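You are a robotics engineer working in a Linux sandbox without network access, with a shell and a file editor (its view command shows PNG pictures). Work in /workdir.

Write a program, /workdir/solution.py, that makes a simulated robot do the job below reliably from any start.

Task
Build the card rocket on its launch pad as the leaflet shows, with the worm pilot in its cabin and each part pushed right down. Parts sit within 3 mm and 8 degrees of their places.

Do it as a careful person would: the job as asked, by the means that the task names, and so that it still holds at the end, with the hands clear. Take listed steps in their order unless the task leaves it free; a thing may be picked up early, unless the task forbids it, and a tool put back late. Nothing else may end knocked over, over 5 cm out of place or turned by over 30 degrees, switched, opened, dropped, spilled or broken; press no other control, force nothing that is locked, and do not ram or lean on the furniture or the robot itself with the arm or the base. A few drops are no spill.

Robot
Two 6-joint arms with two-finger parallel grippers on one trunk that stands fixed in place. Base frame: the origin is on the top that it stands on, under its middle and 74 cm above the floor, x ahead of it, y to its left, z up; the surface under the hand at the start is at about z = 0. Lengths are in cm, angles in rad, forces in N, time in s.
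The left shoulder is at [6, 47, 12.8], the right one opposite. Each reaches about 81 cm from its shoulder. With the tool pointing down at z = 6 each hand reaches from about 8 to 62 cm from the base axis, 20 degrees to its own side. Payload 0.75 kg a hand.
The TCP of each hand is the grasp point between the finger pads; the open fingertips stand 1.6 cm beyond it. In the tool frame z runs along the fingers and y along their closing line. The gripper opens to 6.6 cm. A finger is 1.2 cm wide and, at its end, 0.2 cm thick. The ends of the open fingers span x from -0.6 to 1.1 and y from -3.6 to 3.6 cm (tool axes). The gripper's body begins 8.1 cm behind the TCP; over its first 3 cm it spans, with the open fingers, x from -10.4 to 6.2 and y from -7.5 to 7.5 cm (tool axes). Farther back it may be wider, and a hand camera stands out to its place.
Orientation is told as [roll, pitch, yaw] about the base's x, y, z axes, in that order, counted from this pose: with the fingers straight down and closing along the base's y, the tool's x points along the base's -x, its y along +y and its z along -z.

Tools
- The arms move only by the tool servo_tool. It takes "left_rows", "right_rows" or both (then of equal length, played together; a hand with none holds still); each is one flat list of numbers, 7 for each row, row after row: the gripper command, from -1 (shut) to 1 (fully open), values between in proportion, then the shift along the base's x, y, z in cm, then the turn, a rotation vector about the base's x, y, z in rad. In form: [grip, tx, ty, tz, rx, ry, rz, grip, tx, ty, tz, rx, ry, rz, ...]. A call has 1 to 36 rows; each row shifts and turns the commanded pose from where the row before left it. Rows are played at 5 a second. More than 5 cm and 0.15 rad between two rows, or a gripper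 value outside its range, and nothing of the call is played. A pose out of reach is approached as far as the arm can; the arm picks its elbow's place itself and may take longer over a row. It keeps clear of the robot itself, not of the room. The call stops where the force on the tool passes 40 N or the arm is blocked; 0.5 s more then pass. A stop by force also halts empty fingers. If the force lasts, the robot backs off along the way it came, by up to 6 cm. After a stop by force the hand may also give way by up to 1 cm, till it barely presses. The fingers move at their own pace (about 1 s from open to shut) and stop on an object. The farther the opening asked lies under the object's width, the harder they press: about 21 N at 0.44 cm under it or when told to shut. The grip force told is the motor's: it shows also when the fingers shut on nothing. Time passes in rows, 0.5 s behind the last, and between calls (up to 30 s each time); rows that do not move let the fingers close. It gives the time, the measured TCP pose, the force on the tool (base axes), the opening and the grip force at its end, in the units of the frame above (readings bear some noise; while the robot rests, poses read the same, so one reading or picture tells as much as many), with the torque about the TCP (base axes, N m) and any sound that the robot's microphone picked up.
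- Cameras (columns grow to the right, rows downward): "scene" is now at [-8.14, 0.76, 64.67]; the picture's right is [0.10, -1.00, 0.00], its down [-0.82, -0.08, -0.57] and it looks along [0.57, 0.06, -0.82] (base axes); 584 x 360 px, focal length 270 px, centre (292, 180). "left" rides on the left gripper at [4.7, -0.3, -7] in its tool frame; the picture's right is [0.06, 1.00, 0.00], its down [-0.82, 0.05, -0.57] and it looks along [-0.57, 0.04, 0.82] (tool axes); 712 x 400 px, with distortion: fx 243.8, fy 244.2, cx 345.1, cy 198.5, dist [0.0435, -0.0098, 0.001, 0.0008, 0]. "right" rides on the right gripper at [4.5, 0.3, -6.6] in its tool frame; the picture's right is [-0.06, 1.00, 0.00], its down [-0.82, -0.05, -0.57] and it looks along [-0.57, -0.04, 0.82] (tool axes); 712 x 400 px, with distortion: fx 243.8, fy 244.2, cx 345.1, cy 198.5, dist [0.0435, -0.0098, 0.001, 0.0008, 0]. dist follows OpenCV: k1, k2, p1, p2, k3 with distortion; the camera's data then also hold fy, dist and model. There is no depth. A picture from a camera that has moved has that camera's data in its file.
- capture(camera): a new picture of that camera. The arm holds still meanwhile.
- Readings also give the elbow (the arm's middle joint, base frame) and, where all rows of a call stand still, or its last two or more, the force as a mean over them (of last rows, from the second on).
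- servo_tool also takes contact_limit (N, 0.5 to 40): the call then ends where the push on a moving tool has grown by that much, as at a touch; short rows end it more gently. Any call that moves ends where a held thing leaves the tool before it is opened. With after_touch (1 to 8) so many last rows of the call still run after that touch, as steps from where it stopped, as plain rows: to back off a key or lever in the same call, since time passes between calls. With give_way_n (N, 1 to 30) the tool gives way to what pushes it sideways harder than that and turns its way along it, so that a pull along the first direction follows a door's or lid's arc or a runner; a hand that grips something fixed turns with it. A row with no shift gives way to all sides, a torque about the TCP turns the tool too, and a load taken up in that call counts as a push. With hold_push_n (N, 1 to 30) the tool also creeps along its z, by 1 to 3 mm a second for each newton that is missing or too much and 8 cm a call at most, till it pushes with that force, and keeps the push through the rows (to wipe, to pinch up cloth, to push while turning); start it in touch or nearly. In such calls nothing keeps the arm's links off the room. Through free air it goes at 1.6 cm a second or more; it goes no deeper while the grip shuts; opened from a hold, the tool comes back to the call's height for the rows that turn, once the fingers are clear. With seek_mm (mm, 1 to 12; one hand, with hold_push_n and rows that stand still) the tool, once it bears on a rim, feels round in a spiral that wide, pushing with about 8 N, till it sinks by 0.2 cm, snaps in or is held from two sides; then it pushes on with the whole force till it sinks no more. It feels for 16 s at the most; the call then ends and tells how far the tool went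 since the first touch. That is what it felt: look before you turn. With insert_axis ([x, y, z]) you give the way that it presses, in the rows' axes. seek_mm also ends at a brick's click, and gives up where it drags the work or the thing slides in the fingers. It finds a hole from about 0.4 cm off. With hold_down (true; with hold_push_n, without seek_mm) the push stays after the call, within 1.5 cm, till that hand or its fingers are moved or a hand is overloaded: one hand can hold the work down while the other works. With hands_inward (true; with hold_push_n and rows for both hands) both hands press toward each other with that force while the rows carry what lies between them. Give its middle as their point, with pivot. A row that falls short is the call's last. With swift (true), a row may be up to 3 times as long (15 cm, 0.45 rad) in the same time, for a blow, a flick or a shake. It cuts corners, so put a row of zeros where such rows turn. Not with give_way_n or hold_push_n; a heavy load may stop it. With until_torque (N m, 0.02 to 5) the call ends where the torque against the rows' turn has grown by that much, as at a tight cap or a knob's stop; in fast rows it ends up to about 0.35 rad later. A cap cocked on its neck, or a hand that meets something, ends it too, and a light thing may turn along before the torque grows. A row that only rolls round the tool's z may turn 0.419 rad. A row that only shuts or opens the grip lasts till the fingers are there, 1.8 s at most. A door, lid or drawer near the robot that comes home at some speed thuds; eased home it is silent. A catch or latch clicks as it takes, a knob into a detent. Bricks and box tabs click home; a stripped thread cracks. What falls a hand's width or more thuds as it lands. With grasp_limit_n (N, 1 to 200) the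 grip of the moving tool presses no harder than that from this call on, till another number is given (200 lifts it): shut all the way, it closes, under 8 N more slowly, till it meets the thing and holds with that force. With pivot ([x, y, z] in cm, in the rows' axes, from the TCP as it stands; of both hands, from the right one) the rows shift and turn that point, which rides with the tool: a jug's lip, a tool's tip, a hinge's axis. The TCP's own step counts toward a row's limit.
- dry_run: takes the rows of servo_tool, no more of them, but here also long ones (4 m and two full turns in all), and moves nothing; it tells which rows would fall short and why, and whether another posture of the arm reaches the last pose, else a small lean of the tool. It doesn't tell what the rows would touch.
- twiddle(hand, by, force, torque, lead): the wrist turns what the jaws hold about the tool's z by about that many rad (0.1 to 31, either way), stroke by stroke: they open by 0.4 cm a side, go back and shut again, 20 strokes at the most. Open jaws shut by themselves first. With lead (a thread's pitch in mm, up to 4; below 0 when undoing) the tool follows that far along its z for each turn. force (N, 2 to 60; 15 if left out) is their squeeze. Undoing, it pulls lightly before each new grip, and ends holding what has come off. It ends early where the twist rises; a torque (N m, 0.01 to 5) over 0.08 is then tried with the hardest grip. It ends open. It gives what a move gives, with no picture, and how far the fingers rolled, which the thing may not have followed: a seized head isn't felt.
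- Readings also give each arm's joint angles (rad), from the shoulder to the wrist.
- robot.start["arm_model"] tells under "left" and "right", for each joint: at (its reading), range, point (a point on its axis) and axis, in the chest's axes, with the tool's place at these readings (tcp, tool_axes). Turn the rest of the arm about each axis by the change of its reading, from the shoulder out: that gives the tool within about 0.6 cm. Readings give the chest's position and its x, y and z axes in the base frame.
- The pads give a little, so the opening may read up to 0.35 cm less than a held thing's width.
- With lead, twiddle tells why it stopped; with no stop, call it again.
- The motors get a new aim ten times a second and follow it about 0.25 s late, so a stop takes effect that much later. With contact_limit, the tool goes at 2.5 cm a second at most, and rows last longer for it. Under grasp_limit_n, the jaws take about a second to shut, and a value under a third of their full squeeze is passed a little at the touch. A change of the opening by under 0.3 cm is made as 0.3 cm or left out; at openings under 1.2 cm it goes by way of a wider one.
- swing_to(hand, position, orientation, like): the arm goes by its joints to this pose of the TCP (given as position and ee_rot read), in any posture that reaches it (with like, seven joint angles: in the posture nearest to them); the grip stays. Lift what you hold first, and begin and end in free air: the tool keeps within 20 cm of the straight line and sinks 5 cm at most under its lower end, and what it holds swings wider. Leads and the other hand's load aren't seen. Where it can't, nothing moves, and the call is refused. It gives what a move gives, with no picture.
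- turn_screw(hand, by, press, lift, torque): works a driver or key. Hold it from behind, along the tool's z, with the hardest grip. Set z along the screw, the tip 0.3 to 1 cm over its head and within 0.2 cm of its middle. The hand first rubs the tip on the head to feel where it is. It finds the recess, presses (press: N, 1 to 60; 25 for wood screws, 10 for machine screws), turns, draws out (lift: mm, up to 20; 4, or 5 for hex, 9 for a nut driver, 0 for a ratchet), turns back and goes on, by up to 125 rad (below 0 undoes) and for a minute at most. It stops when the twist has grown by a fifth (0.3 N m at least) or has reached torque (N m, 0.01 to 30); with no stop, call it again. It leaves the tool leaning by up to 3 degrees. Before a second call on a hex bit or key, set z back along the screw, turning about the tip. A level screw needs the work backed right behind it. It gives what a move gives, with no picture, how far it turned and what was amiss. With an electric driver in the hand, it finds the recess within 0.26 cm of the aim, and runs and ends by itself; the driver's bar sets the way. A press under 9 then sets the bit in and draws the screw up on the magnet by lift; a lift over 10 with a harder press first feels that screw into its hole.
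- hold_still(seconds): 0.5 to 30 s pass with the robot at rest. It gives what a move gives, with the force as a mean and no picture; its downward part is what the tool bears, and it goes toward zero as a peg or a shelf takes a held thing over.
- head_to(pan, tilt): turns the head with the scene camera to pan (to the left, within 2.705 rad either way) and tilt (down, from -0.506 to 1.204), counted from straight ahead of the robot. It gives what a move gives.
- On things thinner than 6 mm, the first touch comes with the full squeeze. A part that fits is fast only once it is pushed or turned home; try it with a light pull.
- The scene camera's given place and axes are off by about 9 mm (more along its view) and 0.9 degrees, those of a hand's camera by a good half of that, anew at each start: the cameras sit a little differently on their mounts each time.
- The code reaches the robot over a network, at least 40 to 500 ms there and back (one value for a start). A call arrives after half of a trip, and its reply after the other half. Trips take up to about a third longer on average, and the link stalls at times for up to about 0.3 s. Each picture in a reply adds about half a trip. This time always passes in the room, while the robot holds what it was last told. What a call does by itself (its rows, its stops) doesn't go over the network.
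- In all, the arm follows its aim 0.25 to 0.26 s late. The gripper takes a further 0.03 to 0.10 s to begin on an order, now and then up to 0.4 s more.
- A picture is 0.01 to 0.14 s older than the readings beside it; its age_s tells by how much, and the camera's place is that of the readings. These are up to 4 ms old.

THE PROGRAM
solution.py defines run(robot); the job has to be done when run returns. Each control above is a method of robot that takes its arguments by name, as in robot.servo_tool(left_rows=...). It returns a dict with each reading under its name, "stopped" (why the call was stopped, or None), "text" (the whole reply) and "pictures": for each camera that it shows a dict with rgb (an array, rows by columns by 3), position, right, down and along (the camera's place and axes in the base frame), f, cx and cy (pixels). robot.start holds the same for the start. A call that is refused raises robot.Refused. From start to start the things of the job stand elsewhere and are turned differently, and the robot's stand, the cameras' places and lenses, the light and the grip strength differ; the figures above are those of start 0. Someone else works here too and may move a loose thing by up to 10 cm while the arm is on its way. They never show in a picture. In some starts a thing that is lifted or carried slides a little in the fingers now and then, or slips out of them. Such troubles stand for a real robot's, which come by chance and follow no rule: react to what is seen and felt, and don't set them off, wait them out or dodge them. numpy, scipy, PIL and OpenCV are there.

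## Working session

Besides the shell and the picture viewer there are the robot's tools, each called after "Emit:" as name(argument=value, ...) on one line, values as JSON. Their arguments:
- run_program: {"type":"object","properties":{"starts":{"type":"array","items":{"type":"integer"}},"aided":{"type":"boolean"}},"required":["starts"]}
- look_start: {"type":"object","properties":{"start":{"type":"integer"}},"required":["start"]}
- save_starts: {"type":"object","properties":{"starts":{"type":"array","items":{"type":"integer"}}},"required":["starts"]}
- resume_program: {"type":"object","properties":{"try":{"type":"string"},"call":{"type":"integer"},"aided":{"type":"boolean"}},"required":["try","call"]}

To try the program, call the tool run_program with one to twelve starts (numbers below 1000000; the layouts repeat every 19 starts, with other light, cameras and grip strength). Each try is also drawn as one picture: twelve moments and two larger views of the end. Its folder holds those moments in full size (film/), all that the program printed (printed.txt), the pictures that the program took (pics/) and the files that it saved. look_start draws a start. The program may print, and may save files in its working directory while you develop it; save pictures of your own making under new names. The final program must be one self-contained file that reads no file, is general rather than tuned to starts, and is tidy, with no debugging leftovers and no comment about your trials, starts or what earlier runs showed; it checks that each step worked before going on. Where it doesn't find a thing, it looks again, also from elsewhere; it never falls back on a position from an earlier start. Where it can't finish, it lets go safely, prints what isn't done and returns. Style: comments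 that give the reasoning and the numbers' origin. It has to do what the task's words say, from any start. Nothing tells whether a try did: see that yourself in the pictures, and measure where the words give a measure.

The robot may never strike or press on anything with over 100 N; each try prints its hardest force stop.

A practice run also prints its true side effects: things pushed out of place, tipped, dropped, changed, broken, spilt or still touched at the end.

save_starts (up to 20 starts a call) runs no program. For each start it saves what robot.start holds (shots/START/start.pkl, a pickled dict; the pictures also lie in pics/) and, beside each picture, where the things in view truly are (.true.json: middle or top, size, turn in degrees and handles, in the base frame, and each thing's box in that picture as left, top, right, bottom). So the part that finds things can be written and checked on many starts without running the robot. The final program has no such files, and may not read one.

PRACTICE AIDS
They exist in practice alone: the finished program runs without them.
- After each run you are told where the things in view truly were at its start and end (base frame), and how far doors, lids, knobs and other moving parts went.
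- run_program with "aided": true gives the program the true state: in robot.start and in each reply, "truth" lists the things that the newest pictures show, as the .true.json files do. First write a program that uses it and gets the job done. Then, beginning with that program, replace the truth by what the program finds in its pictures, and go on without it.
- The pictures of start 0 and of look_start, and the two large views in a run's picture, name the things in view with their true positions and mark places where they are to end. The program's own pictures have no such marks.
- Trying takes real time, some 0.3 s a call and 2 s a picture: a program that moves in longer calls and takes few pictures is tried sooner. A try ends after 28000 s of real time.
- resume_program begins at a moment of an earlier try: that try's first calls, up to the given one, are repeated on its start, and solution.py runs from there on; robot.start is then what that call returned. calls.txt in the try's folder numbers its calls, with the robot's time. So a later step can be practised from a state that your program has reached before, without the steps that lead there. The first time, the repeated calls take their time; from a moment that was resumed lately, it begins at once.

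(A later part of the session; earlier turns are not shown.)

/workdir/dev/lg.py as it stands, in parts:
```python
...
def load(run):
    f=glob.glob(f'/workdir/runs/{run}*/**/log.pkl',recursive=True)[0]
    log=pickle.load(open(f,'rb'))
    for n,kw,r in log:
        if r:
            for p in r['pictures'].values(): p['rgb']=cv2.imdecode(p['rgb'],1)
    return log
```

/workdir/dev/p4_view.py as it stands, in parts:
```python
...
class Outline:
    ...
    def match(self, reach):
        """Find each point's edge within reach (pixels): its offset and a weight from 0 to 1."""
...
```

View /workdir/v/a.png

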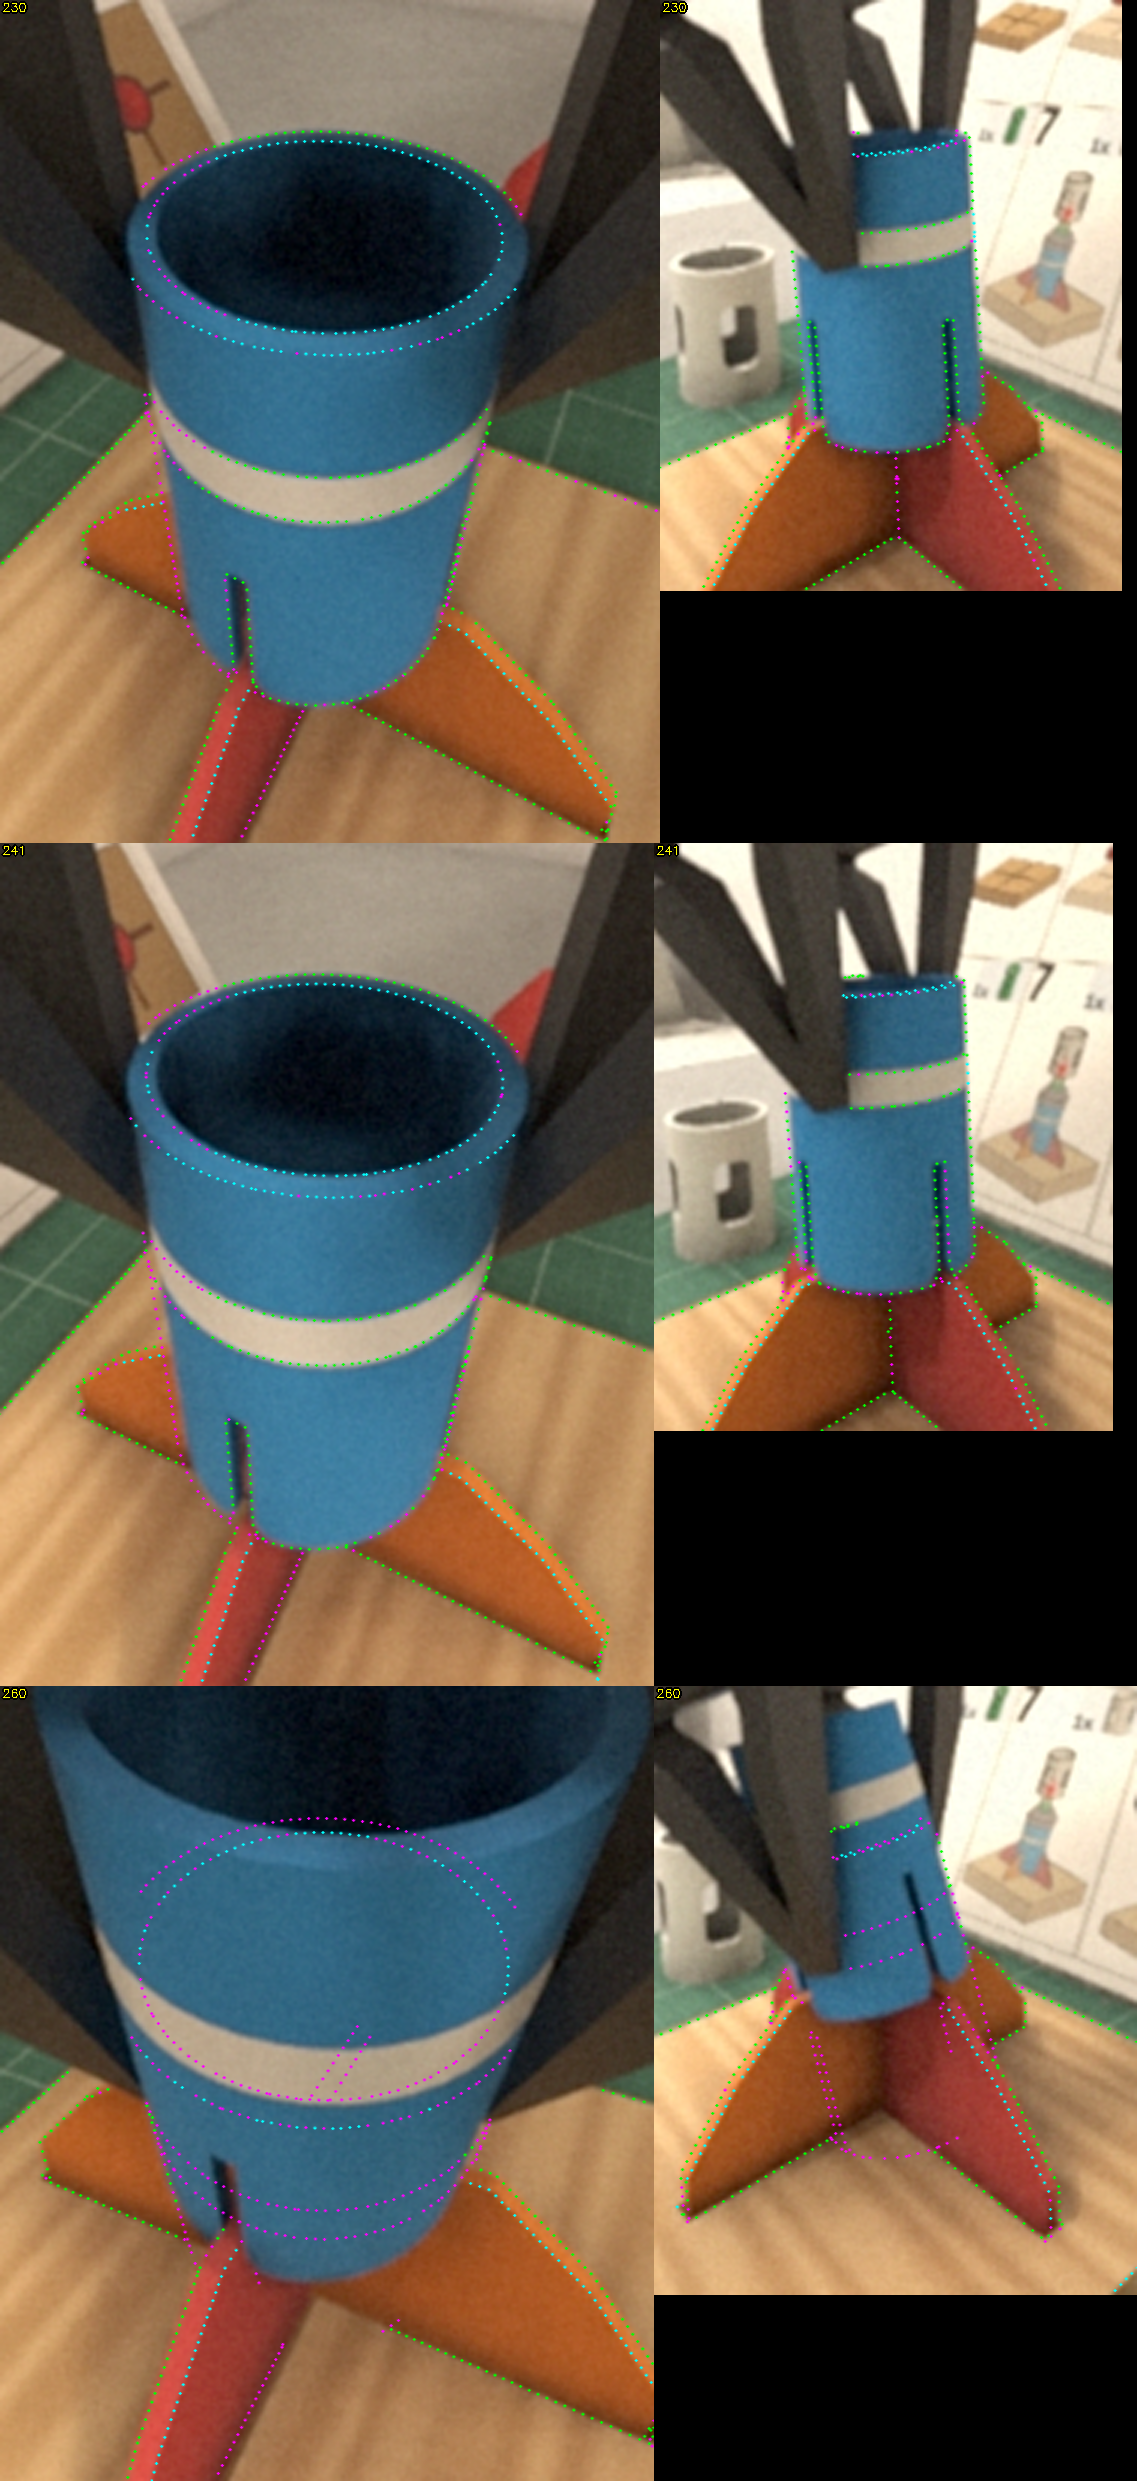

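```bash
cd /workdir; cat > dev/pushes.py <<'E'
import re,sys,glob
for f in sys.argv[2:]:
    part=None; cur=[]
    for l in open(f+'/out.txt'):
        m=re.match(r'\[\d+\] plan (.*?) (left|right)',l)
        if m: part=m[1]
        m=re.match(r'\[\d+\] push (\d+) \[(.*?)\] \[(.*?)\] \[(.*?)\]',l)
        if m: cur.append((float(m[2].split()[2]),float(m[4].split()[2])))
        elif cur:
            if sys.argv[1] in part: print(f[5:],part[:6],' '.join('%.2f:%.0f'%(-a,b) for a,b in cur))
            cur=[]
E
for p in "red" "orange" "slit" "deck" "worm" "cabin tube" "cone"; do python3 dev/pushes.py "$p" runs/019_*; done; grep -h took runs/019*/out.txt | awk '{print $NF}' | tr '\n' ' '
```

```text
019_start0 red fi 1.42:0 1.21:1 1.04:0 0.69:1 0.69:-1 0.71:1 0.73:2 0.41:5 0.36:8 0.36:11 0.35:11
019_start0 red fi 1.11:3 0.84:10 0.50:5 0.35:10 0.33:10 0.30:14 0.24:15
019_start0 red fi 0.93:1 0.86:2 0.81:10 0.76:12
019_start0 red fi 0.74:3 0.53:4 0.31:4 0.03:6 -0.09:12 -0.10:14
019_start16 red fi 1.11:3 0.79:2 0.59:3 0.46:3 0.10:2 -0.00:5 -0.04:14
019_start2 red fi 1.30:-2 1.17:0 1.07:3 0.47:5 0.31:9 0.27:12 0.12:13 -0.05:13 -0.22:14
019_start2 red fi 0.96:2 0.95:1 0.84:2 0.75:4 0.45:6 0.37:11 0.22:13 0.17:14 0.14:15
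019_start2 red fi 1.11:2 0.90:2 0.59:2 0.23:3 0.07:2 0.00:9
019_start6 red fi 1.69:-3 1.73:-1 1.78:2 1.37:2 1.08:3 0.80:4 0.45:1 0.27:2 0.14:2 0.01:7 0.01:10
019_start0 orange 4.46:2 4.16:3 3.90:2 3.60:3 3.41:2 3.23:2 2.87:2 2.81:3 2.55:3 2.28:3 2.00:3 1.56:3 1.40:3 1.10:2 0.87:4 0.63:4 0.40:4 0.11:6 0.07:10
019_start16 orange 4.97:3 4.61:4 4.39:4 4.09:4 3.94:3 3.62:3 3.35:4 3.00:4 2.70:4 2.40:3 2.13:4 1.85:4 1.49:3 1.21:3 0.92:4 0.60:3 0.32:4 0.04:4 -0.06:13 -0.12:14
019_start2 orange 5.02:1 4.71:2 4.52:0 4.41:2 4.17:1 4.10:2 3.79:3 3.52:1 3.23:1 2.90:0 2.85:1 2.50:1 2.41:2 2.12:2 2.10:2 1.97:2 1.66:3 1.46:2 1.11:2 0.94:2 0.77:3 0.49:4 0.42:2 0.32:4 0.07:4 -0.03:9 -0.25:11
019_start6 orange 5.03:2 4.67:3 4.35:1 4.15:3 3.86:3 3.65:2 3.44:3 3.06:3 2.98:3 2.57:3 2.37:3 1.95:4 1.49:3 1.38:2 1.13:3 0.80:4 0.58:4 0.23:3 -0.02:5 -0.04:11
019_start0 slit t 2.83:2 2.84:2 2.62:6 2.61:6 2.47:4 2.15:3 1.90:2 1.53:3 1.49:3 1.39:3 0.94:2 0.56:3 0.50:2 0.30:2 0.04:3 -0.02:7
019_start16 slit t 2.69:2 2.35:-2 2.06:3 1.91:3 1.62:4 1.45:3 1.10:4 0.69:5 0.57:2 0.35:2 0.20:4 0.09:3 -0.10:11 -0.09:12
019_start2 slit t 3.52:3 2.86:2 2.70:3 2.70:2 2.74:2 2.73:6
019_start2 slit t 2.99:-2 3.01:3 2.63:10 2.27:9 2.01:10 1.83:11 1.56:10 1.42:11 1.39:12 0.82:9 0.49:9 0.31:8 0.20:9 0.07:9 -0.04:9 -0.59:8
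019_start6 slit t 2.52:3 2.42:4 1.92:2 1.87:3 1.68:4 1.16:3 1.16:2 0.93:3 0.74:4 0.46:2 0.17:3 -0.02:6 -0.03:8
019_start0 cabin  1.99:2 1.59:2 1.55:1 1.32:2 1.34:1 1.03:2 0.70:3 0.50:2 0.25:3 0.07:2 -0.09:6 -0.11:6
019_start16 cabin  1.69:-1 1.56:4 1.11:4 0.74:2 0.71:2 0.33:4 0.09:2 -0.02:5 -0.15:14 -0.20:14
019_start6 cabin  1.72:-1 1.55:-1 1.53:3 0.89:3 0.60:2 0.26:3 0.07:4 -0.09:11 -0.08:13
019_start0 worm p 1.67:2 1.55:3 0.96:2 0.83:3 0.41:2 0.14:3 0.00:4 -0.04:5
019_start16 worm p 1.65:3 1.29:3 1.29:2 1.17:3 0.77:2 0.63:3 0.38:4 -0.02:4 -0.07:7
019_start6 worm p 1.82:3 1.64:2 1.59:4 1.51:4 1.26:4 1.04:3 0.74:4 0.43:2 0.26:3 0.00:4 -0.12:9 -0.19:10
019_start0 cabin  1.17:0 1.10:4 0.58:6 0.30:8 -0.04:10 -0.08:10
019_start16 cabin  1.73:4 0.74:3 0.56:3 0.57:3 0.49:7 0.29:7 0.12:6 -0.13:7 -0.28:8
019_start6 cabin  1.80:5 1.52:5 1.28:4 1.04:5 0.88:3 0.81:3 0.57:5 0.50:7 0.35:7 0.19:8 0.10:7 -0.22:8
019_start0 nose c 1.67:4 1.17:4 0.87:4 0.45:3 0.25:4 0.09:4 0.06:4
019_start16 nose c 1.46:5 1.20:-2 1.12:2 0.90:5 0.43:4 0.12:3 -0.09:6 -0.19:7 -0.28:8
019_start6 nose c 1.34:5 0.90:4 0.65:4 0.34:4 0.12:6 0.06:6
0.25 0.23 4.54 5.04 1.97 4.58 4.66 0.27 0.23 4.56 5.04 1.98 4.54 4.65 0.25 0.25 4.6 0.25 0.23 4.6 5.1 1.98 4.6 4.6 
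```

```bash
cd /workdir/dev; cat > t52.py <<'E'
import pickle,sys,glob,numpy as np
for run in sys.argv[2:]:
    log=pickle.load(open(f'/workdir/runs/{run}/log.pkl','rb')); last=None; row=[]
    pad=None
    for i,(n,kw,r) in enumerate(log):
        T=r.get('truth') or []
        for t in T:
            if t['name']=='launch pad': pad=np.array(t['centre'])
        for t in T:
            if t['name']==sys.argv[1] and pad is not None and np.hypot(*(np.array(t['centre'])-pad)[:2])<1.5:
                v=(tuple((np.array(t['centre'])-pad).round(2)),t['yaw'],t['tilt'])
                if v!=last: row.append('[%d] %s y%s t%s'%(i,' '.join('%.1f'%x for x in v[0]),v[1],v[2])); last=v
    print(run,' | '.join(row))
E
python3 t52.py "cabin tube" 015_start0 015_start3 018_start1 018_start3 018_start5 019_start0 019_start6 019_start16; echo; python3 t52.py "worm pilot" 015_start0 015_start3 018_start1 018_start3 018_start5 019_start0 019_start6 019_start16;  python3 - <<'E'
import pickle
log=pickle.load(open('/workdir/runs/019_start0/log.pkl','rb'))
print(log[0][2]['truth'][:4])
E
```

```text
015_start0 [402] 0.8 -0.2 19.4 y2.0 t1 | [403] 0.7 -0.1 19.1 y2.0 t1 | [405] 0.7 -0.1 19.0 y2.0 t1 | [406] -0.4 -0.2 16.4 y1.0 t3 | [407] -0.3 0.1 18.6 y2.0 t2 | [408] -0.5 -0.1 18.7 y2.0 t2 | [409] -0.5 0.0 18.5 y1.0 t2 | [410] -0.5 0.0 18.8 y1.0 t2 | [411] -0.4 0.0 18.9 y1.0 t2 | [412] -0.4 0.0 18.9 y2.0 t2 | [413] -0.4 0.0 19.0 y2.0 t2 | [414] -0.5 0.1 14.9 y3.0 t2 | [415] -0.5 0.1 14.8 y3.0 t2 | [416] -0.5 0.1 14.9 y3.0 t1 | [417] -0.4 0.1 15.2 y3.0 t2 | [418] -0.3 0.0 15.0 y3.0 t2 | [419] -0.3 0.0 14.8 y3.0 t2 | [422] -0.3 0.1 14.8 y1.0 t2 | [423] -0.2 0.0 14.6 y1.0 t2 | [424] -0.2 0.1 14.6 y1.0 t2 | [427] -0.2 0.0 14.6 y2.0 t2 | [428] -0.3 0.0 14.4 y2.0 t3 | [429] -0.3 0.0 14.4 y1.0 t3 |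 [430] -0.3 0.0 14.4 y1.0 t4 | [431] -0.3 0.0 14.0 y1.0 t3 | [432] -0.3 0.0 13.8 y1.0 t2 | [433] -0.2 -0.1 13.7 y2.0 t0 | [434] -0.2 0.0 13.8 y2.0 t0 | [437] -0.2 0.0 13.8 y1.0 t0 | [438] -0.3 0.1 13.8 y2.0 t1 | [440] -0.4 0.1 13.8 y2.0 t1 | [441] -0.4 0.2 13.8 y2.0 t2 | [442] -0.4 0.1 13.8 y2.0 t1 | [443] -0.1 0.0 13.8 y2.0 t0 | [488] -0.2 0.0 13.8 y2.0 t0 | [489] -0.1 0.0 13.8 y2.0 t0 | [495] -0.2 0.1 13.8 y2.0 t1 | [496] -0.2 0.0 13.8 y2.0 t1 | [497] -0.1 0.1 13.8 y2.0 t0 | [499] -0.1 0.0 13.8 y2.0 t0 | [500] -0.2 0.0 13.8 y2.0 t0 | [503] -0.3 -0.1 13.6 y3.0 t1 | [506] -0.3 -0.1 13.5 y3.0 t1 | [508] -0.4 -0.1 13.5 y3.0 t1 | [509] -0.3 -0.1 13.7 y3.0 t1 | [510] -0.2 0.0 13.8 y3.0 t0
015_start3 [377] 0.1 0.4 20.9 y-93.0 t1 | [378] 0.1 0.4 20.8 y-93.0 t1 | [381] 0.2 0.0 18.0 y-92.0 t0 | [382] 0.2 -0.1 18.6 y-92.0 t1 | [383] 0.0 0.0 18.6 y-92.0 t1 | [385] 0.0 0.0 18.7 y-92.0 t1 | [386] 0.0 0.0 14.9 y-92.0 t1 | [387] 0.0 0.0 14.8 y-92.0 t1 | [390] -0.1 0.0 14.7 y-93.0 t1 | [392] -0.1 0.1 14.8 y-93.0 t1 | [394] 0.0 0.1 15.2 y-93.0 t1 | [395] 0.0 0.1 15.1 y-93.0 t2 | [396] 0.2 -0.1 14.9 y-93.0 t1 | [397] 0.2 -0.1 14.8 y-93.0 t0 | [398] 0.3 -0.1 14.7 y-93.0 t2 | [399] 0.3 -0.2 14.7 y-92.0 t2 | [400] 0.2 -0.2 14.7 y-92.0 t3 | [401] 0.2 -0.2 14.6 y-92.0 t4 | [402] 0.1 -0.3 14.6 y-92.0 t4 | [403] 0.1 -0.5 14.6 y-92.0 t5 | [404] 0.1 -0.5 14.6 y-92.0 t6 | [405] 0.1 -0.4 14.5 y-92.0 t7 | [406] 0.2 -0.4 14.4 y-93.0 t8 | [407] 0.0 -0.4 14.4 y-93.0 t9 | [408] 0.0 -0.3 14.4 y-93.0 t9 | [409] 0.0 -0.4 14.4 y-93.0 t9 | [410] 0.3 -0.5 14.3 y-93.0 t10 | [437] 0.2 -0.5 14.2 y-93.0 t10 | [439] 0.1 -0.7 13.8 y-92.0 t4 | [440] 0.0 0.0 13.8 y-92.0 t0 | [441] 0.1 -0.1 13.8 y-92.0 t1 | [442] 0.1 0.0 13.8 y-92.0 t1 | [443] -0.1 0.1 13.8 y-92.0 t1 | [444] 0.0 0.0 13.8 y-92.0 t0 | [448] 0.0 -0.1 13.8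 y-92.0 t1 | [451] 0.0 0.0 13.8 y-92.0 t0 | [452] -0.1 -0.2 13.8 y-92.0 t1 | [453] 0.0 -0.1 13.8 y-92.0 t0 | [455] 0.1 -0.2 13.8 y-92.0 t1 | [456] 0.0 -0.1 13.8 y-92.0 t0 | [457] 0.0 -0.1 13.8 y-92.0 t1 | [458] 0.0 -0.1 13.8 y-92.0 t0 | [459] 0.0 -0.1 13.8 y-92.0 t1 | [460] 0.0 -0.1 13.7 y-92.0 t0 | [461] 0.0 -0.1 13.8 y-92.0 t0 | [463] 0.0 -0.1 13.7 y-93.0 t0 | [466] 0.0 -0.1 13.6 y-93.0 t0 | [469] -0.1 -0.2 13.7 y-93.0 t1 | [471] -0.1 -0.2 13.8 y-93.0 t1 | [473] -0.2 -0.3 13.8 y-93.0 t1 | [475] -0.3 -0.3 13.8 y-93.0 t2 | [478] -0.1 -0.1 13.8 y-93.0 t0
018_start1 [341] 0.2 -0.2 20.3 y143.0 t0 | [342] 0.1 -0.2 20.2 y143.0 t0 | [345] -0.1 0.0 15.0 y142.0 t0 | [346] 0.1 0.0 15.0 y142.0 t0 | [350] 0.2 0.0 14.8 y142.0 t0 | [351] 0.1 0.1 14.6 y143.0 t0 | [352] 0.1 0.1 14.6 y143.0 t1 | [354] 0.1 0.0 14.6 y143.0 t1 | [355] 0.0 0.1 15.3 y143.0 t1 | [356] 0.0 0.0 15.2 y143.0 t1 | [357] 0.0 0.0 15.3 y143.0 t1 | [358] 0.0 0.0 15.2 y143.0 t1 | [359] 0.0 -0.1 15.2 y143.0 t0 | [360] 0.0 -0.2 14.9 y143.0 t0 | [361] 0.0 -0.2 14.6 y143.0 t1 | [362] 0.0 -0.1 14.1 y143.0 t1 | [363] 0.0 -0.1 13.8 y143.0 t0 | [364] 0.0 0.0 13.7 y143.0 t1 | [365] 0.0 -0.1 13.7 y143.0 t0 | [366] -0.1 0.0 13.7 y143.0 t0 | [367] -0.1 0.0 13.8 y143.0 t0 | [406] 0.0 0.0 13.8 y143.0 t0 | [408] -0.1 0.0 13.8 y143.0 t0 | [409] 0.0 -0.1 13.8 y143.0 t0 | [410] -0.1 -0.1 13.8 y143.0 t0 | [411] -0.1 -0.1 13.8 y142.0 t0 | [412] 0.0 -0.1 13.8 y142.0 t0 | [413] -0.1 -0.1 13.8 y142.0 t1 | [414] 0.0 -0.1 13.8 y142.0 t0
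018_start3 [380] -0.1 1.0 23.4 y-94.0 t2 | [381] -0.1 1.0 23.3 y-94.0 t2 | [382] -0.1 1.0 23.2 y-94.0 t2 | [383] -0.1 0.9 23.2 y-94.0 t2 | [384] 0.1 -0.2 15.8 y-92.0 t1 | [385] 0.1 -0.1 15.4 y-92.0 t1 | [386] 0.0 0.1 15.3 y-92.0 t1 | [387] -0.1 0.2 15.2 y-92.0 t1 | [390] 0.0 0.3 15.3 y-92.0 t1 | [391] 0.1 0.4 15.3 y-93.0 t1 | [392] 0.0 0.3 14.7 y-92.0 t1 | [393] 0.0 0.2 14.3 y-92.0 t1 | [394] 0.0 0.2 14.1 y-93.0 t1 | [395] 0.0 0.2 13.9 y-93.0 t1 | [396] 0.0 0.2 13.7 y-93.0 t1 | [398] 0.0 0.2 13.8 y-93.0 t0 | [446] 0.0 0.2 13.8 y-93.0 t1 | [447] 0.0 0.2 13.7 y-93.0 t1 | [448] 0.0 0.1 13.7 y-92.0 t1 | [449] 0.0 0.1 13.8 y-92.0 t0
018_start5 [378] 0.1 -0.1 20.1 y-110.0 t1 | [380] 0.1 -0.1 20.0 y-110.0 t1 | [382] 0.1 0.1 14.6 y-110.0 t1 | [384] 0.1 0.1 14.7 y-110.0 t1 | [385] 0.0 0.0 15.0 y-110.0 t1 | [387] 0.0 -0.1 15.0 y-110.0 t1 | [388] 0.0 -0.1 14.6 y-110.0 t0 | [389] 0.0 -0.2 14.6 y-110.0 t0 | [390] -0.1 -0.2 14.6 y-110.0 t0 | [393] -0.3 -0.3 15.4 y-111.0 t1 | [394] -0.4 -0.3 15.4 y-111.0 t1 | [396] -0.4 -0.3 15.5 y-111.0 t1 | [397] -0.3 -0.2 15.5 y-111.0 t1 | [398] -0.2 -0.3 15.6 y-111.0 t1 | [399] -0.2 -0.4 15.6 y-111.0 t2 | [400] -0.2 -0.3 14.8 y-111.0 t1 | [401] -0.2 -0.3 14.7 y-111.0 t1 | [402] -0.2 -0.2 14.7 y-111.0 t1 | [403] -0.3 -0.2 14.7 y-111.0 t1 | [404] -0.2 -0.2 14.7 y-111.0 t1 | [405] -0.2 -0.2 14.6 y-111.0 t1 | [406] -0.2 -0.2 15.9 y-111.0 t1 | [409] -0.3 -0.1 16.1 y-111.0 t1 | [410] -0.1 -0.1 15.9 y-111.0 t1 | [411] 0.0 -0.2 15.9 y-111.0 t1 | [412] -0.1 -0.2 15.4 y-111.0 t1 | [413] -0.1 -0.1 14.9 y-111.0 t1 | [416] -0.1 -0.1 14.7 y-111.0 t1 | [417] 0.0 -0.1 14.6 y-111.0 t0 | [418] 0.0 -0.1 14.3 y-111.0 t1 | [419] 0.0 -0.1 13.8 y-110.0 t1 | [420] 0.0 -0.1 13.7 y-110.0 t0 | [421] -0.1 0.1 13.8 y-110.0 t1 | [422] -0.1 0.1 13.8 y-110.0 t0 | [473] 0.0 0.1 13.8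 y-110.0 t0
019_start0 [404] 0.3 -0.3 20.2 y1.0 t1 | [405] 0.3 -0.3 20.1 y1.0 t1 | [407] 0.3 -0.3 20.0 y1.0 t1 | [408] -0.2 -0.1 16.5 y0.0 t1 | [409] -0.2 -0.1 16.6 y0.0 t2 | [410] -0.1 -0.3 16.9 y0.0 t2 | [411] 0.2 -0.4 17.0 y0.0 t3 | [412] 0.0 -0.2 15.9 y0.0 t2 | [413] 0.0 -0.2 15.8 y0.0 t2 | [416] 0.0 -0.2 15.9 y0.0 t2 | [419] 0.1 -0.2 16.0 y1.0 t2 | [420] 0.1 -0.2 15.7 y2.0 t2 | [421] 0.0 -0.2 15.2 y1.0 t1 | [422] 0.1 -0.1 15.0 y2.0 t1 | [425] 0.1 -0.1 15.1 y2.0 t2 | [426] 0.2 -0.2 15.2 y2.0 t2 | [430] -0.1 -0.2 15.4 y1.0 t1 | [431] -0.1 -0.2 15.5 y1.0 t1 | [432] -0.1 -0.2 15.4 y1.0 t1 | [433] 0.1 -0.2 15.3 y1.0 t1 | [436] 0.1 -0.1 15.0 y1.0 t1 | [437] 0.1 -0.1 14.9 y1.0 t1 | [438] 0.0 -0.2 14.9 y1.0 t1 | [440] 0.0 -0.2 15.0 y1.0 t1 | [442] 0.0 -0.3 14.9 y1.0 t1 | [443] 0.0 -0.2 14.4 y1.0 t2 | [444] 0.0 -0.2 14.2 y1.0 t2 | [445] 0.0 -0.2 13.8 y1.0 t2 | [446] 0.0 -0.3 13.7 y1.0 t2 | [447] 0.0 -0.3 13.8 y1.0 t2 | [449] 0.0 -0.2 13.8 y1.0 t2 | [510] -0.1 -0.2 13.8 y1.0 t2 | [511] -0.1 -0.2 13.8 y1.0 t1 | [512] 0.0 -0.2 13.8 y1.0 t1
019_start6 [365] 0.0 -0.3 20.3 y87.0 t1 | [366] 0.0 -0.2 20.1 y87.0 t1 | [369] 0.0 -0.1 16.3 y90.0 t1 | [370] -0.2 0.0 16.2 y90.0 t2 | [371] -0.2 0.0 16.1 y90.0 t2 | [372] -0.2 0.0 16.0 y90.0 t2 | [374] -0.3 0.1 15.9 y90.0 t2 | [375] -0.3 0.1 15.6 y90.0 t2 | [376] -0.3 0.2 15.4 y90.0 t2 | [377] -0.2 0.1 15.1 y90.0 t2 | [378] -0.2 0.1 15.0 y90.0 t2 | [379] -0.2 0.1 14.9 y91.0 t2 | [380] -0.2 0.1 14.7 y91.0 t2 | [381] -0.2 0.0 14.6 y91.0 t2 | [382] -0.2 0.1 14.5 y91.0 t2 | [383] -0.2 0.1 14.3 y91.0 t3 | [384] -0.2 0.1 14.2 y90.0 t3 | [385] -0.3 0.1 13.9 y90.0 t3 | [389] -0.3 0.2 13.9 y90.0 t3 | [390] -0.2 0.1 13.9 y90.0 t2 | [427] -0.2 0.0 13.9 y90.0 t2 | [430] -0.2 0.0 13.9 y90.0 t1 | [431] -0.2 0.0 13.8 y90.0 t1
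019_start16 [347] 0.2 0.2 19.4 y-41.0 t2 | [348] 0.2 0.2 19.3 y-41.0 t2 | [351] 0.2 -0.3 15.9 y-42.0 t0 | [352] 0.1 -0.2 15.9 y-42.0 t0 | [354] 0.1 -0.2 15.8 y-42.0 t0 | [355] 0.0 -0.1 15.7 y-42.0 t1 | [356] 0.2 0.0 15.5 y-42.0 t1 | [359] 0.0 -0.1 15.5 y-42.0 t1 | [361] 0.1 0.0 15.6 y-42.0 t1 | [363] 0.1 0.0 15.7 y-42.0 t1 | [365] 0.1 -0.1 15.7 y-42.0 t1 | [366] 0.1 -0.3 15.8 y-42.0 t1 | [367] 0.0 -0.1 14.8 y-42.0 t1 | [368] 0.1 0.0 14.6 y-42.0 t1 | [370] 0.1 0.0 14.5 y-42.0 t1 | [371] 0.1 0.0 14.3 y-42.0 t1 | [372] 0.1 0.0 14.2 y-42.0 t1 | [373] 0.1 0.0 13.9 y-42.0 t1 | [374] 0.1 0.0 13.8 y-42.0 t1 | [424] 0.0 0.0 13.8 y-42.0 t1 | [425] 0.1 0.0 13.8 y-42.0 t1 | [427] 0.1 0.0 13.7 y-42.0 t1 | [428] 0.1 0.0 13.8 y-42.0 t1 | [431] 0.1 0.0 13.8 y-42.0 t0

015_start0 [337] 0.0 0.4 14.8 y-87.0 t1 | [338] 0.0 0.4 14.7 y-87.0 t1 | [340] 0.0 0.4 14.6 y-87.0 t1 | [341] -0.1 0.2 14.0 y-83.0 t3 | [342] 0.0 0.0 13.9 y-83.0 t4 | [343] 0.0 -0.2 13.8 y-83.0 t4 | [344] 0.0 -0.1 13.8 y-83.0 t4 | [345] 0.1 0.0 14.3 y-83.0 t5 | [346] 0.0 0.1 14.4 y-83.0 t5 | [347] -0.1 0.1 14.3 y-83.0 t5 | [349] -0.1 0.0 13.8 y-83.0 t1 | [350] -0.1 0.0 13.7 y-83.0 t1 | [351] 0.1 0.0 13.8 y-83.0 t1 | [353] 0.1 0.0 13.9 y-83.0 t1 | [354] 0.1 0.0 13.8 y-83.0 t1 | [357] 0.1 -0.1 13.6 y-83.0 t0 | [358] 0.1 -0.1 13.7 y-83.0 t0 | [359] 0.0 0.0 13.8 y-83.0 t0 | [360] 0.0 0.1 13.9 y-83.0 t1 | [362] 0.1 0.1 13.9 y-83.0 t1 | [363] 0.0 0.0 13.0 y-84.0 t1 | [364] 0.1 0.0 12.9 y-84.0 t1 | [365] 0.1 0.0 12.9 y-84.0 t0 | [368] 0.0 0.0 12.9 y-84.0 t0 | [370] 0.0 0.0 12.9 y-85.0 t0 | [371] -0.1 0.0 12.9 y-86.0 t0 | [374] -0.1 -0.1 12.8 y-86.0 t0 | [375] -0.2 -0.2 13.1 y-86.0 t0 | [376] -0.1 0.0 13.1 y-86.0 t0 | [415] -0.1 -0.1 13.1 y-86.0 t0 | [416] -0.1 0.0 13.1 y-86.0 t0 | [422] 0.0 -0.1 13.1 y-86.0 t1 | [423] -0.1 0.0 13.0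 y-86.0 t1 | [424] -0.1 0.1 13.0 y-86.0 t0 | [425] -0.1 0.0 13.0 y-86.0 t0 | [426] 0.0 0.0 13.0 y-86.0 t0 | [427] -0.1 0.0 13.0 y-86.0 t0 | [428] -0.1 0.0 12.9 y-86.0 t0 | [429] -0.1 0.0 13.0 y-86.0 t0 | [430] -0.1 0.0 12.9 y-86.0 t0 | [431] -0.1 0.0 13.0 y-85.0 t0 | [432] -0.2 0.0 13.0 y-85.0 t0 | [434] -0.2 0.0 13.1 y-85.0 t0 | [438] -0.3 0.1 13.1 y-85.0 t1 | [440] -0.4 0.1 13.1 y-85.0 t1 | [441] -0.4 0.2 13.1 y-85.0 t2 | [442] -0.4 0.1 13.1 y-85.0 t1 | [443] -0.2 0.0 13.1 y-85.0 t0 | [475] -0.2 0.0 13.0 y-85.0 t0 | [476] -0.2 0.0 13.1 y-85.0 t0 | [488] -0.2 0.0 13.0 y-85.0 t0 | [490] -0.1 0.0 13.1 y-85.0 t0 | [493] -0.1 0.0 13.0 y-85.0 t0 | [494] -0.2 0.0 13.0 y-85.0 t0 | [495] -0.2 0.1 13.1 y-85.0 t1 | [497] -0.1 0.1 13.0 y-85.0 t0 | [499] -0.2 0.0 13.0 y-85.0 t0 | [503] -0.3 -0.1 13.0 y-85.0 t1 | [504] -0.3 -0.1 12.9 y-85.0 t1 | [505] -0.3 -0.1 12.9 y-86.0 t1 | [508] -0.3 -0.2 12.9 y-86.0 t1 | [509] -0.3 -0.1 13.0 y-86.0 t1 | [510] -0.1 0.0 13.1 y-86.0 t0
015_start3 [314] 0.2 -0.1 15.0 y-103.0 t3 | [315] 0.2 -0.1 14.9 y-103.0 t3 | [316] 0.2 -0.1 14.8 y-103.0 t3 | [318] 0.2 0.0 13.2 y-102.0 t3 | [319] 0.2 0.2 13.4 y-102.0 t3 | [320] 0.3 0.3 13.8 y-102.0 t2 | [321] 0.1 0.0 14.2 y-102.0 t2 | [322] 0.2 0.0 14.2 y-102.0 t2 | [323] 0.2 0.1 14.2 y-102.0 t2 | [325] 0.3 -0.1 13.7 y-102.0 t2 | [326] 0.2 0.1 13.8 y-102.0 t2 | [327] 0.1 0.2 13.8 y-102.0 t2 | [328] 0.1 0.3 13.7 y-102.0 t2 | [329] 0.1 0.3 13.6 y-102.0 t2 | [330] 0.0 0.2 13.6 y-102.0 t2 | [333] 0.2 0.3 13.7 y-102.0 t5 | [334] 0.2 0.3 13.1 y-101.0 t4 | [335] 0.2 0.3 13.4 y-101.0 t4 | [336] 0.3 0.4 13.1 y-101.0 t5 | [337] 0.3 0.3 13.0 y-100.0 t2 | [338] 0.2 0.3 12.9 y-100.0 t1 | [339] 0.1 0.2 12.9 y-100.0 t0 | [340] 0.1 0.1 12.9 y-100.0 t0 | [343] 0.1 0.1 12.8 y-100.0 t0 | [347] 0.1 0.1 12.9 y-100.0 t0 | [348] 0.5 -0.1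 13.1 y-100.0 t3 | [349] 0.0 0.0 13.1 y-101.0 t0 | [392] -0.1 0.1 13.1 y-101.0 t0 | [397] 0.0 0.1 13.0 y-101.0 t0 | [398] -0.1 0.1 12.9 y-101.0 t0 | [399] -0.1 0.0 12.9 y-100.0 t1 | [400] -0.2 0.0 13.0 y-100.0 t1 | [401] -0.4 0.0 13.0 y-100.0 t2 | [403] -0.4 -0.2 13.0 y-100.0 t3 | [404] -0.5 -0.2 13.0 y-100.0 t2 | [405] -0.4 -0.1 13.0 y-101.0 t2 | [406] -0.4 0.0 12.9 y-101.0 t2 | [407] -0.4 0.2 13.0 y-104.0 t1 | [409] -0.4 0.2 13.1 y-104.0 t2 | [410] -0.1 0.0 13.1 y-104.0 t0 | [436] -0.1 0.0 13.0 y-104.0 t0 | [439] 0.1 -0.6 13.1 y-105.0 t3 | [440] -0.1 0.5 13.2 y-106.0 t14 | [441] 0.1 0.0 13.1 y-105.0 t0 | [443] -0.1 0.1 13.1 y-105.0 t0 | [444] 0.0 0.0 13.1 y-105.0 t0 | [448] 0.0 -0.1 13.1 y-105.0 t1 | [451] 0.0 0.0 13.0 y-105.0 t0 | [452] -0.1 -0.2 13.1 y-105.0 t1 | [453] 0.0 -0.1 13.1 y-105.0 t0 | [454] 0.0 -0.1 13.0 y-105.0 t0 | [455] 0.1 -0.2 13.1 y-105.0 t1 | [456] 0.0 -0.1 13.0 y-105.0 t0 | [457] 0.0 -0.1 13.1 y-105.0 t1 | [458] 0.0 -0.1 13.1 y-105.0 t0 | [459] 0.0 -0.1 13.0 y-105.0 t0 | [463] 0.0 -0.1 13.1 y-105.0 t0 | [466] 0.1 -0.1 13.0 y-105.0 t0 | [468] 0.0 -0.1 13.0 y-105.0 t0 | [469] 0.0 -0.2 13.1 y-105.0 t1 | [471] -0.1 -0.2 13.1 y-105.0 t1 | [473] -0.1 -0.3 13.1 y-106.0 t1 | [474] -0.2 -0.3 13.1 y-106.0 t1 | [475] -0.2 -0.3 13.1 y-106.0 t2 | [478] 0.0 -0.1 13.1 y-105.0 t0
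018_start1 [301] 0.4 0.2 15.4 y-48.0 t1 | [302] 0.3 0.2 15.3 y-48.0 t1 | [304] 0.3 0.2 15.2 y-48.0 t1 | [305] 0.0 -0.1 13.5 y-44.0 t2 | [308] 0.1 0.0 13.7 y-44.0 t2 | [310] 0.1 0.0 13.8 y-44.0 t2 | [311] 0.2 0.0 13.9 y-44.0 t1 | [312] 0.2 0.1 13.6 y-44.0 t1 | [313] 0.1 0.0 13.2 y-44.0 t1 | [314] 0.1 0.0 13.0 y-44.0 t1 | [315] 0.1 -0.1 13.0 y-44.0 t0 | [316] 0.1 -0.1 13.1 y-44.0 t0 | [351] 0.1 0.0 13.1 y-44.0 t0 | [352] 0.1 -0.1 13.0 y-43.0 t0 | [355] -0.1 -0.1 13.8 y-43.0 t1 | [356] 0.0 -0.1 13.7 y-43.0 t1 | [358] 0.0 -0.2 13.6 y-43.0 t1 | [359] 0.0 -0.3 13.6 y-43.0 t3 | [360] 0.0 -0.4 13.3 y-43.0 t4 | [361] 0.0 -0.3 13.0 y-43.0 t1 | [362] 0.0 -0.2 13.0 y-43.0 t0 | [363] 0.0 -0.1 13.0 y-43.0 t0 | [367] 0.0 -0.1 13.1 y-43.0 t0 | [407] 0.0 -0.1 13.0 y-43.0 t0 | [408] 0.0 -0.1 13.1 y-43.0 t0 | [410] 0.0 -0.2 13.1 y-43.0 t0 | [411] -0.1 -0.2 13.1 y-43.0 t1 | [412] 0.0 -0.1 13.0 y-44.0 t0 | [413] -0.1 -0.2 13.1 y-44.0 t1 | [414] 0.0 -0.2 13.1 y-44.0 t0 | [415] 0.0 -0.1 13.1 y-44.0 t0
018_start3 [323] 0.1 0.3 16.2 y-101.0 t2 | [324] 0.1 0.2 16.1 y-101.0 t2 | [327] -0.1 0.3 14.4 y-101.0 t3 | [328] -0.1 0.2 14.2 y-101.0 t3 | [329] 0.0 0.1 14.2 y-101.0 t3 | [330] 0.1 0.1 14.1 y-101.0 t3 | [331] 0.1 0.1 14.0 y-101.0 t4 | [332] 0.1 0.1 13.9 y-101.0 t4 | [333] 0.2 0.2 13.9 y-101.0 t4 | [334] 0.1 0.3 13.9 y-101.0 t4 | [337] 0.0 0.3 13.5 y-101.0 t4 | [338] 0.1 0.2 13.5 y-101.0 t4 | [341] 0.2 0.3 13.7 y-101.0 t3 | [343] 0.2 0.3 13.8 y-101.0 t3 | [344] 0.1 0.3 13.7 y-101.0 t3 | [347] 0.1 0.3 13.6 y-101.0 t3 | [348] 0.0 0.2 13.2 y-101.0 t3 | [349] 0.1 0.3 13.1 y-101.0 t3 | [350] 0.1 0.4 13.1 y-101.0 t3 | [351] 0.1 0.3 13.1 y-101.0 t3 | [352] 0.0 0.1 13.1 y-101.0 t0 | [392] 0.0 0.2 13.1 y-101.0 t0 | [393] -0.1 0.2 13.1 y-102.0 t0 | [394] -0.1 0.2 13.0 y-101.0 t0 | [395] -0.1 0.2 13.1 y-101.0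 t0 | [396] 0.0 0.2 13.0 y-101.0 t1 | [398] 0.0 0.2 13.1 y-101.0 t0 | [447] 0.0 0.2 13.0 y-101.0 t0 | [449] 0.0 0.1 13.1 y-101.0 t0
018_start5 [324] 0.3 0.3 16.1 y-19.0 t2 | [325] 0.3 0.3 16.0 y-19.0 t2 | [326] 0.3 0.3 15.9 y-19.0 t2 | [328] 0.3 0.1 14.0 y-14.0 t3 | [329] 0.1 0.2 14.0 y-13.0 t3 | [332] 0.2 0.2 13.1 y-15.0 t2 | [333] 0.2 0.2 13.2 y-15.0 t2 | [335] 0.1 0.1 15.0 y-16.0 t2 | [336] 0.1 0.1 15.1 y-16.0 t2 | [337] 0.0 0.0 14.8 y-16.0 t2 | [338] 0.0 0.0 14.7 y-17.0 t2 | [341] 0.0 0.0 14.8 y-15.0 t1 | [342] 0.1 0.1 14.8 y-15.0 t0 | [343] 0.2 0.2 14.8 y-15.0 t0 | [344] 0.1 0.1 14.1 y-15.0 t1 | [345] 0.1 0.1 14.0 y-15.0 t1 | [347] 0.1 0.1 14.0 y-15.0 t0 | [348] 0.1 0.1 13.7 y-15.0 t1 | [349] 0.0 0.0 13.3 y-15.0 t0 | [350] 0.0 0.1 13.1 y-15.0 t0 | [351] 0.0 0.1 13.0 y-15.0 t0 | [354] 0.0 0.1 13.1 y-15.0 t0 | [383] 0.0 0.2 13.1 y-14.0 t0 | [384] 0.0 0.2 13.1 y-13.0 t1 | [385] -0.1 0.1 13.4 y-13.0 t2 | [388] 0.0 -0.1 13.1 y-13.0 t0 | [389] -0.1 -0.1 13.1 y-13.0 t0 | [391] -0.2 -0.1 13.1 y-13.0 t0 | [393] -0.4 -0.2 13.9 y-13.0 t1 | [394] -0.4 -0.2 13.9 y-14.0 t1 | [397] -0.3 -0.2 14.0 y-14.0 t1 | [398] -0.3 -0.3 14.0 y-14.0 t1 | [399] -0.2 -0.4 14.1 y-14.0 t2 | [400] -0.3 -0.2 13.2 y-14.0 t1 | [402] -0.3 -0.2 13.1 y-14.0 t1 | [404] -0.2 -0.2 13.1 y-14.0 t1 | [406] 0.2 0.3 13.2 y-23.0 t10 | [407] -0.1 0.0 13.1 y-22.0 t3 | [408] 0.1 0.0 13.1 y-22.0 t2 | [409] 0.0 -0.1 13.1 y-20.0 t0 | [416] 0.0 -0.1 13.0 y-20.0 t0 | [418] 0.0 -0.1 13.0 y-21.0 t0 | [419] 0.0 -0.1 13.1 y-21.0 t0 | [420] 0.0 -0.1 13.0 y-20.0 t0 | [421] -0.2 0.1 13.1 y-20.0 t0 | [422] -0.1 0.1 13.1 y-20.0 t0 | [470] -0.1 0.1 13.0 y-20.0 t0 | [473] 0.0 0.1 13.1 y-20.0 t0
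019_start0 [356] -0.3 -0.1 15.7 y-87.0 t2 | [357] -0.3 -0.1 15.5 y-87.0 t2 | [360] 0.1 0.0 14.9 y-84.0 t1 | [361] -0.1 -0.1 14.7 y-84.0 t1 | [362] -0.1 -0.1 14.6 y-84.0 t1 | [364] -0.2 -0.1 14.7 y-84.0 t1 | [365] -0.1 0.0 14.6 y-83.0 t1 | [366] -0.1 -0.1 14.0 y-84.0 t1 | [367] 0.0 -0.1 13.9 y-84.0 t1 | [368] 0.0 -0.2 13.5 y-84.0 t1 | [369] 0.0 -0.2 13.2 y-83.0 t1 | [370] 0.0 -0.2 13.1 y-84.0 t1 | [371] 0.0 -0.1 13.0 y-84.0 t1 | [375] 0.0 -0.2 13.1 y-84.0 t1 | [376] 0.0 -0.1 13.1 y-84.0 t0 | [442] 0.0 -0.2 13.1 y-84.0 t0 | [443] 0.0 -0.1 13.0 y-84.0 t0 | [444] 0.0 -0.2 13.1 y-84.0 t0 | [445] 0.0 -0.2 13.0 y-84.0 t0 | [446] 0.0 -0.2 12.9 y-84.0 t0 | [447] 0.0 -0.2 13.0 y-84.0 t0 | [451] 0.0 -0.2 13.1 y-84.0 t0 | [503] 0.0 -0.2 13.0 y-84.0 t0 | [506] 0.0 -0.2 13.1 y-84.0 t0 | [508] 0.0 -0.2 13.0 y-84.0 t0 | [511] -0.1 -0.2 13.1 y-84.0 t1 | [512] 0.0 -0.2 13.1 y-84.0 t0
019_start6 [308] 0.1 0.5 15.8 y-90.0 t0 | [309] 0.1 0.5 15.7 y-90.0 t0 | [310] 0.1 0.5 15.6 y-90.0 t0 | [312] -0.2 -0.3 15.5 y-86.0 t1 | [315] -0.1 -0.2 15.6 y-86.0 t1 | [316] 0.0 0.0 15.7 y-86.0 t2 | [317] -0.1 -0.1 15.1 y-86.0 t2 | [318] -0.1 -0.2 15.0 y-86.0 t1 | [320] -0.1 -0.2 14.9 y-86.0 t1 | [322] -0.1 -0.2 14.7 y-86.0 t2 | [324] -0.1 -0.1 14.6 y-86.0 t2 | [325] -0.2 -0.1 14.3 y-86.0 t2 | [326] -0.2 -0.1 14.1 y-86.0 t2 | [327] -0.2 -0.1 13.8 y-86.0 t2 | [328] -0.2 -0.2 13.5 y-86.0 t2 | [329] -0.2 -0.2 13.3 y-86.0 t2 | [330] -0.2 -0.1 13.1 y-86.0 t2 | [331] -0.2 -0.1 13.0 y-86.0 t0 | [337] -0.2 -0.1 13.1 y-86.0 t0 | [383] -0.2 0.0 13.1 y-86.0 t0 | [385] -0.2 0.0 13.1 y-86.0 t1 | [386] -0.2 0.1 13.1 y-86.0 t1 | [389] -0.3 0.1 13.1 y-86.0 t1 | [390] -0.2 0.0 13.1 y-86.0 t0 | [427] -0.2 -0.1 13.1 y-86.0 t0 | [431] -0.2 0.0 13.0 y-86.0 t0 | [434] -0.2 0.0 13.1 y-86.0 t0 | [435] -0.2 0.0 13.0 y-86.0 t0 | [436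] -0.2 0.0 13.1 y-86.0 t0
019_start16 [303] 0.0 0.5 15.5 y-9.0 t3 | [304] 0.0 0.4 15.5 y-9.0 t3 | [305] 0.0 0.4 15.4 y-9.0 t3 | [307] 0.2 0.0 15.0 y-8.0 t1 | [308] 0.2 -0.1 14.7 y-8.0 t1 | [310] 0.2 -0.2 14.7 y-8.0 t1 | [311] 0.2 -0.1 14.7 y-9.0 t1 | [312] 0.1 -0.1 14.4 y-9.0 t1 | [314] 0.2 0.0 14.2 y-9.0 t1 | [315] 0.1 -0.1 13.8 y-9.0 t1 | [316] 0.1 -0.1 13.7 y-9.0 t1 | [317] 0.1 -0.1 13.4 y-9.0 t1 | [318] 0.1 -0.2 13.1 y-9.0 t1 | [319] 0.1 -0.1 13.0 y-9.0 t0 | [323] 0.1 -0.2 13.0 y-9.0 t0 | [324] 0.1 -0.2 13.1 y-9.0 t0 | [368] 0.1 -0.2 13.0 y-9.0 t0 | [369] 0.1 -0.2 13.1 y-9.0 t0 | [370] 0.1 -0.2 13.0 y-9.0 t0 | [373] 0.1 -0.1 13.0 y-9.0 t0 | [379] 0.1 -0.1 13.1 y-9.0 t0 | [426] 0.1 -0.1 13.0 y-9.0 t0 | [432] 0.1 -0.1 13.1 y-9.0 t0
[{'name': 'launch pad', 'centre': [33.6, -0.2, 2.4], 'size': [15.0, 15.0, 3.0], 'yaw': -89.0, 'tilt': 0, 'foot_top_z': [0.9, 3.9]}, {'name': 'fin card', 'centre': [20.0, 7.6, 3.6], 'size': [11.6, 0.3, 4.8], 'yaw': -89.0, 'tilt': 0, 'foot_top_z': [1.2, 6.0]}, {'name': 'fin card', 'centre': [20.3, -8.4, 3.6], 'size': [11.6, 0.3, 4.8], 'yaw': -89.0, 'tilt': 0, 'foot_top_z': [1.2, 6.0]}, {'name': 'slit tube', 'centre': [28.9, 25.3, 4.0], 'size': [4.8, 4.8, 7.2], 'yaw': 72.0, 'tilt': 12, 'foot_top_z': [-0.1, 8.2]}]
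```

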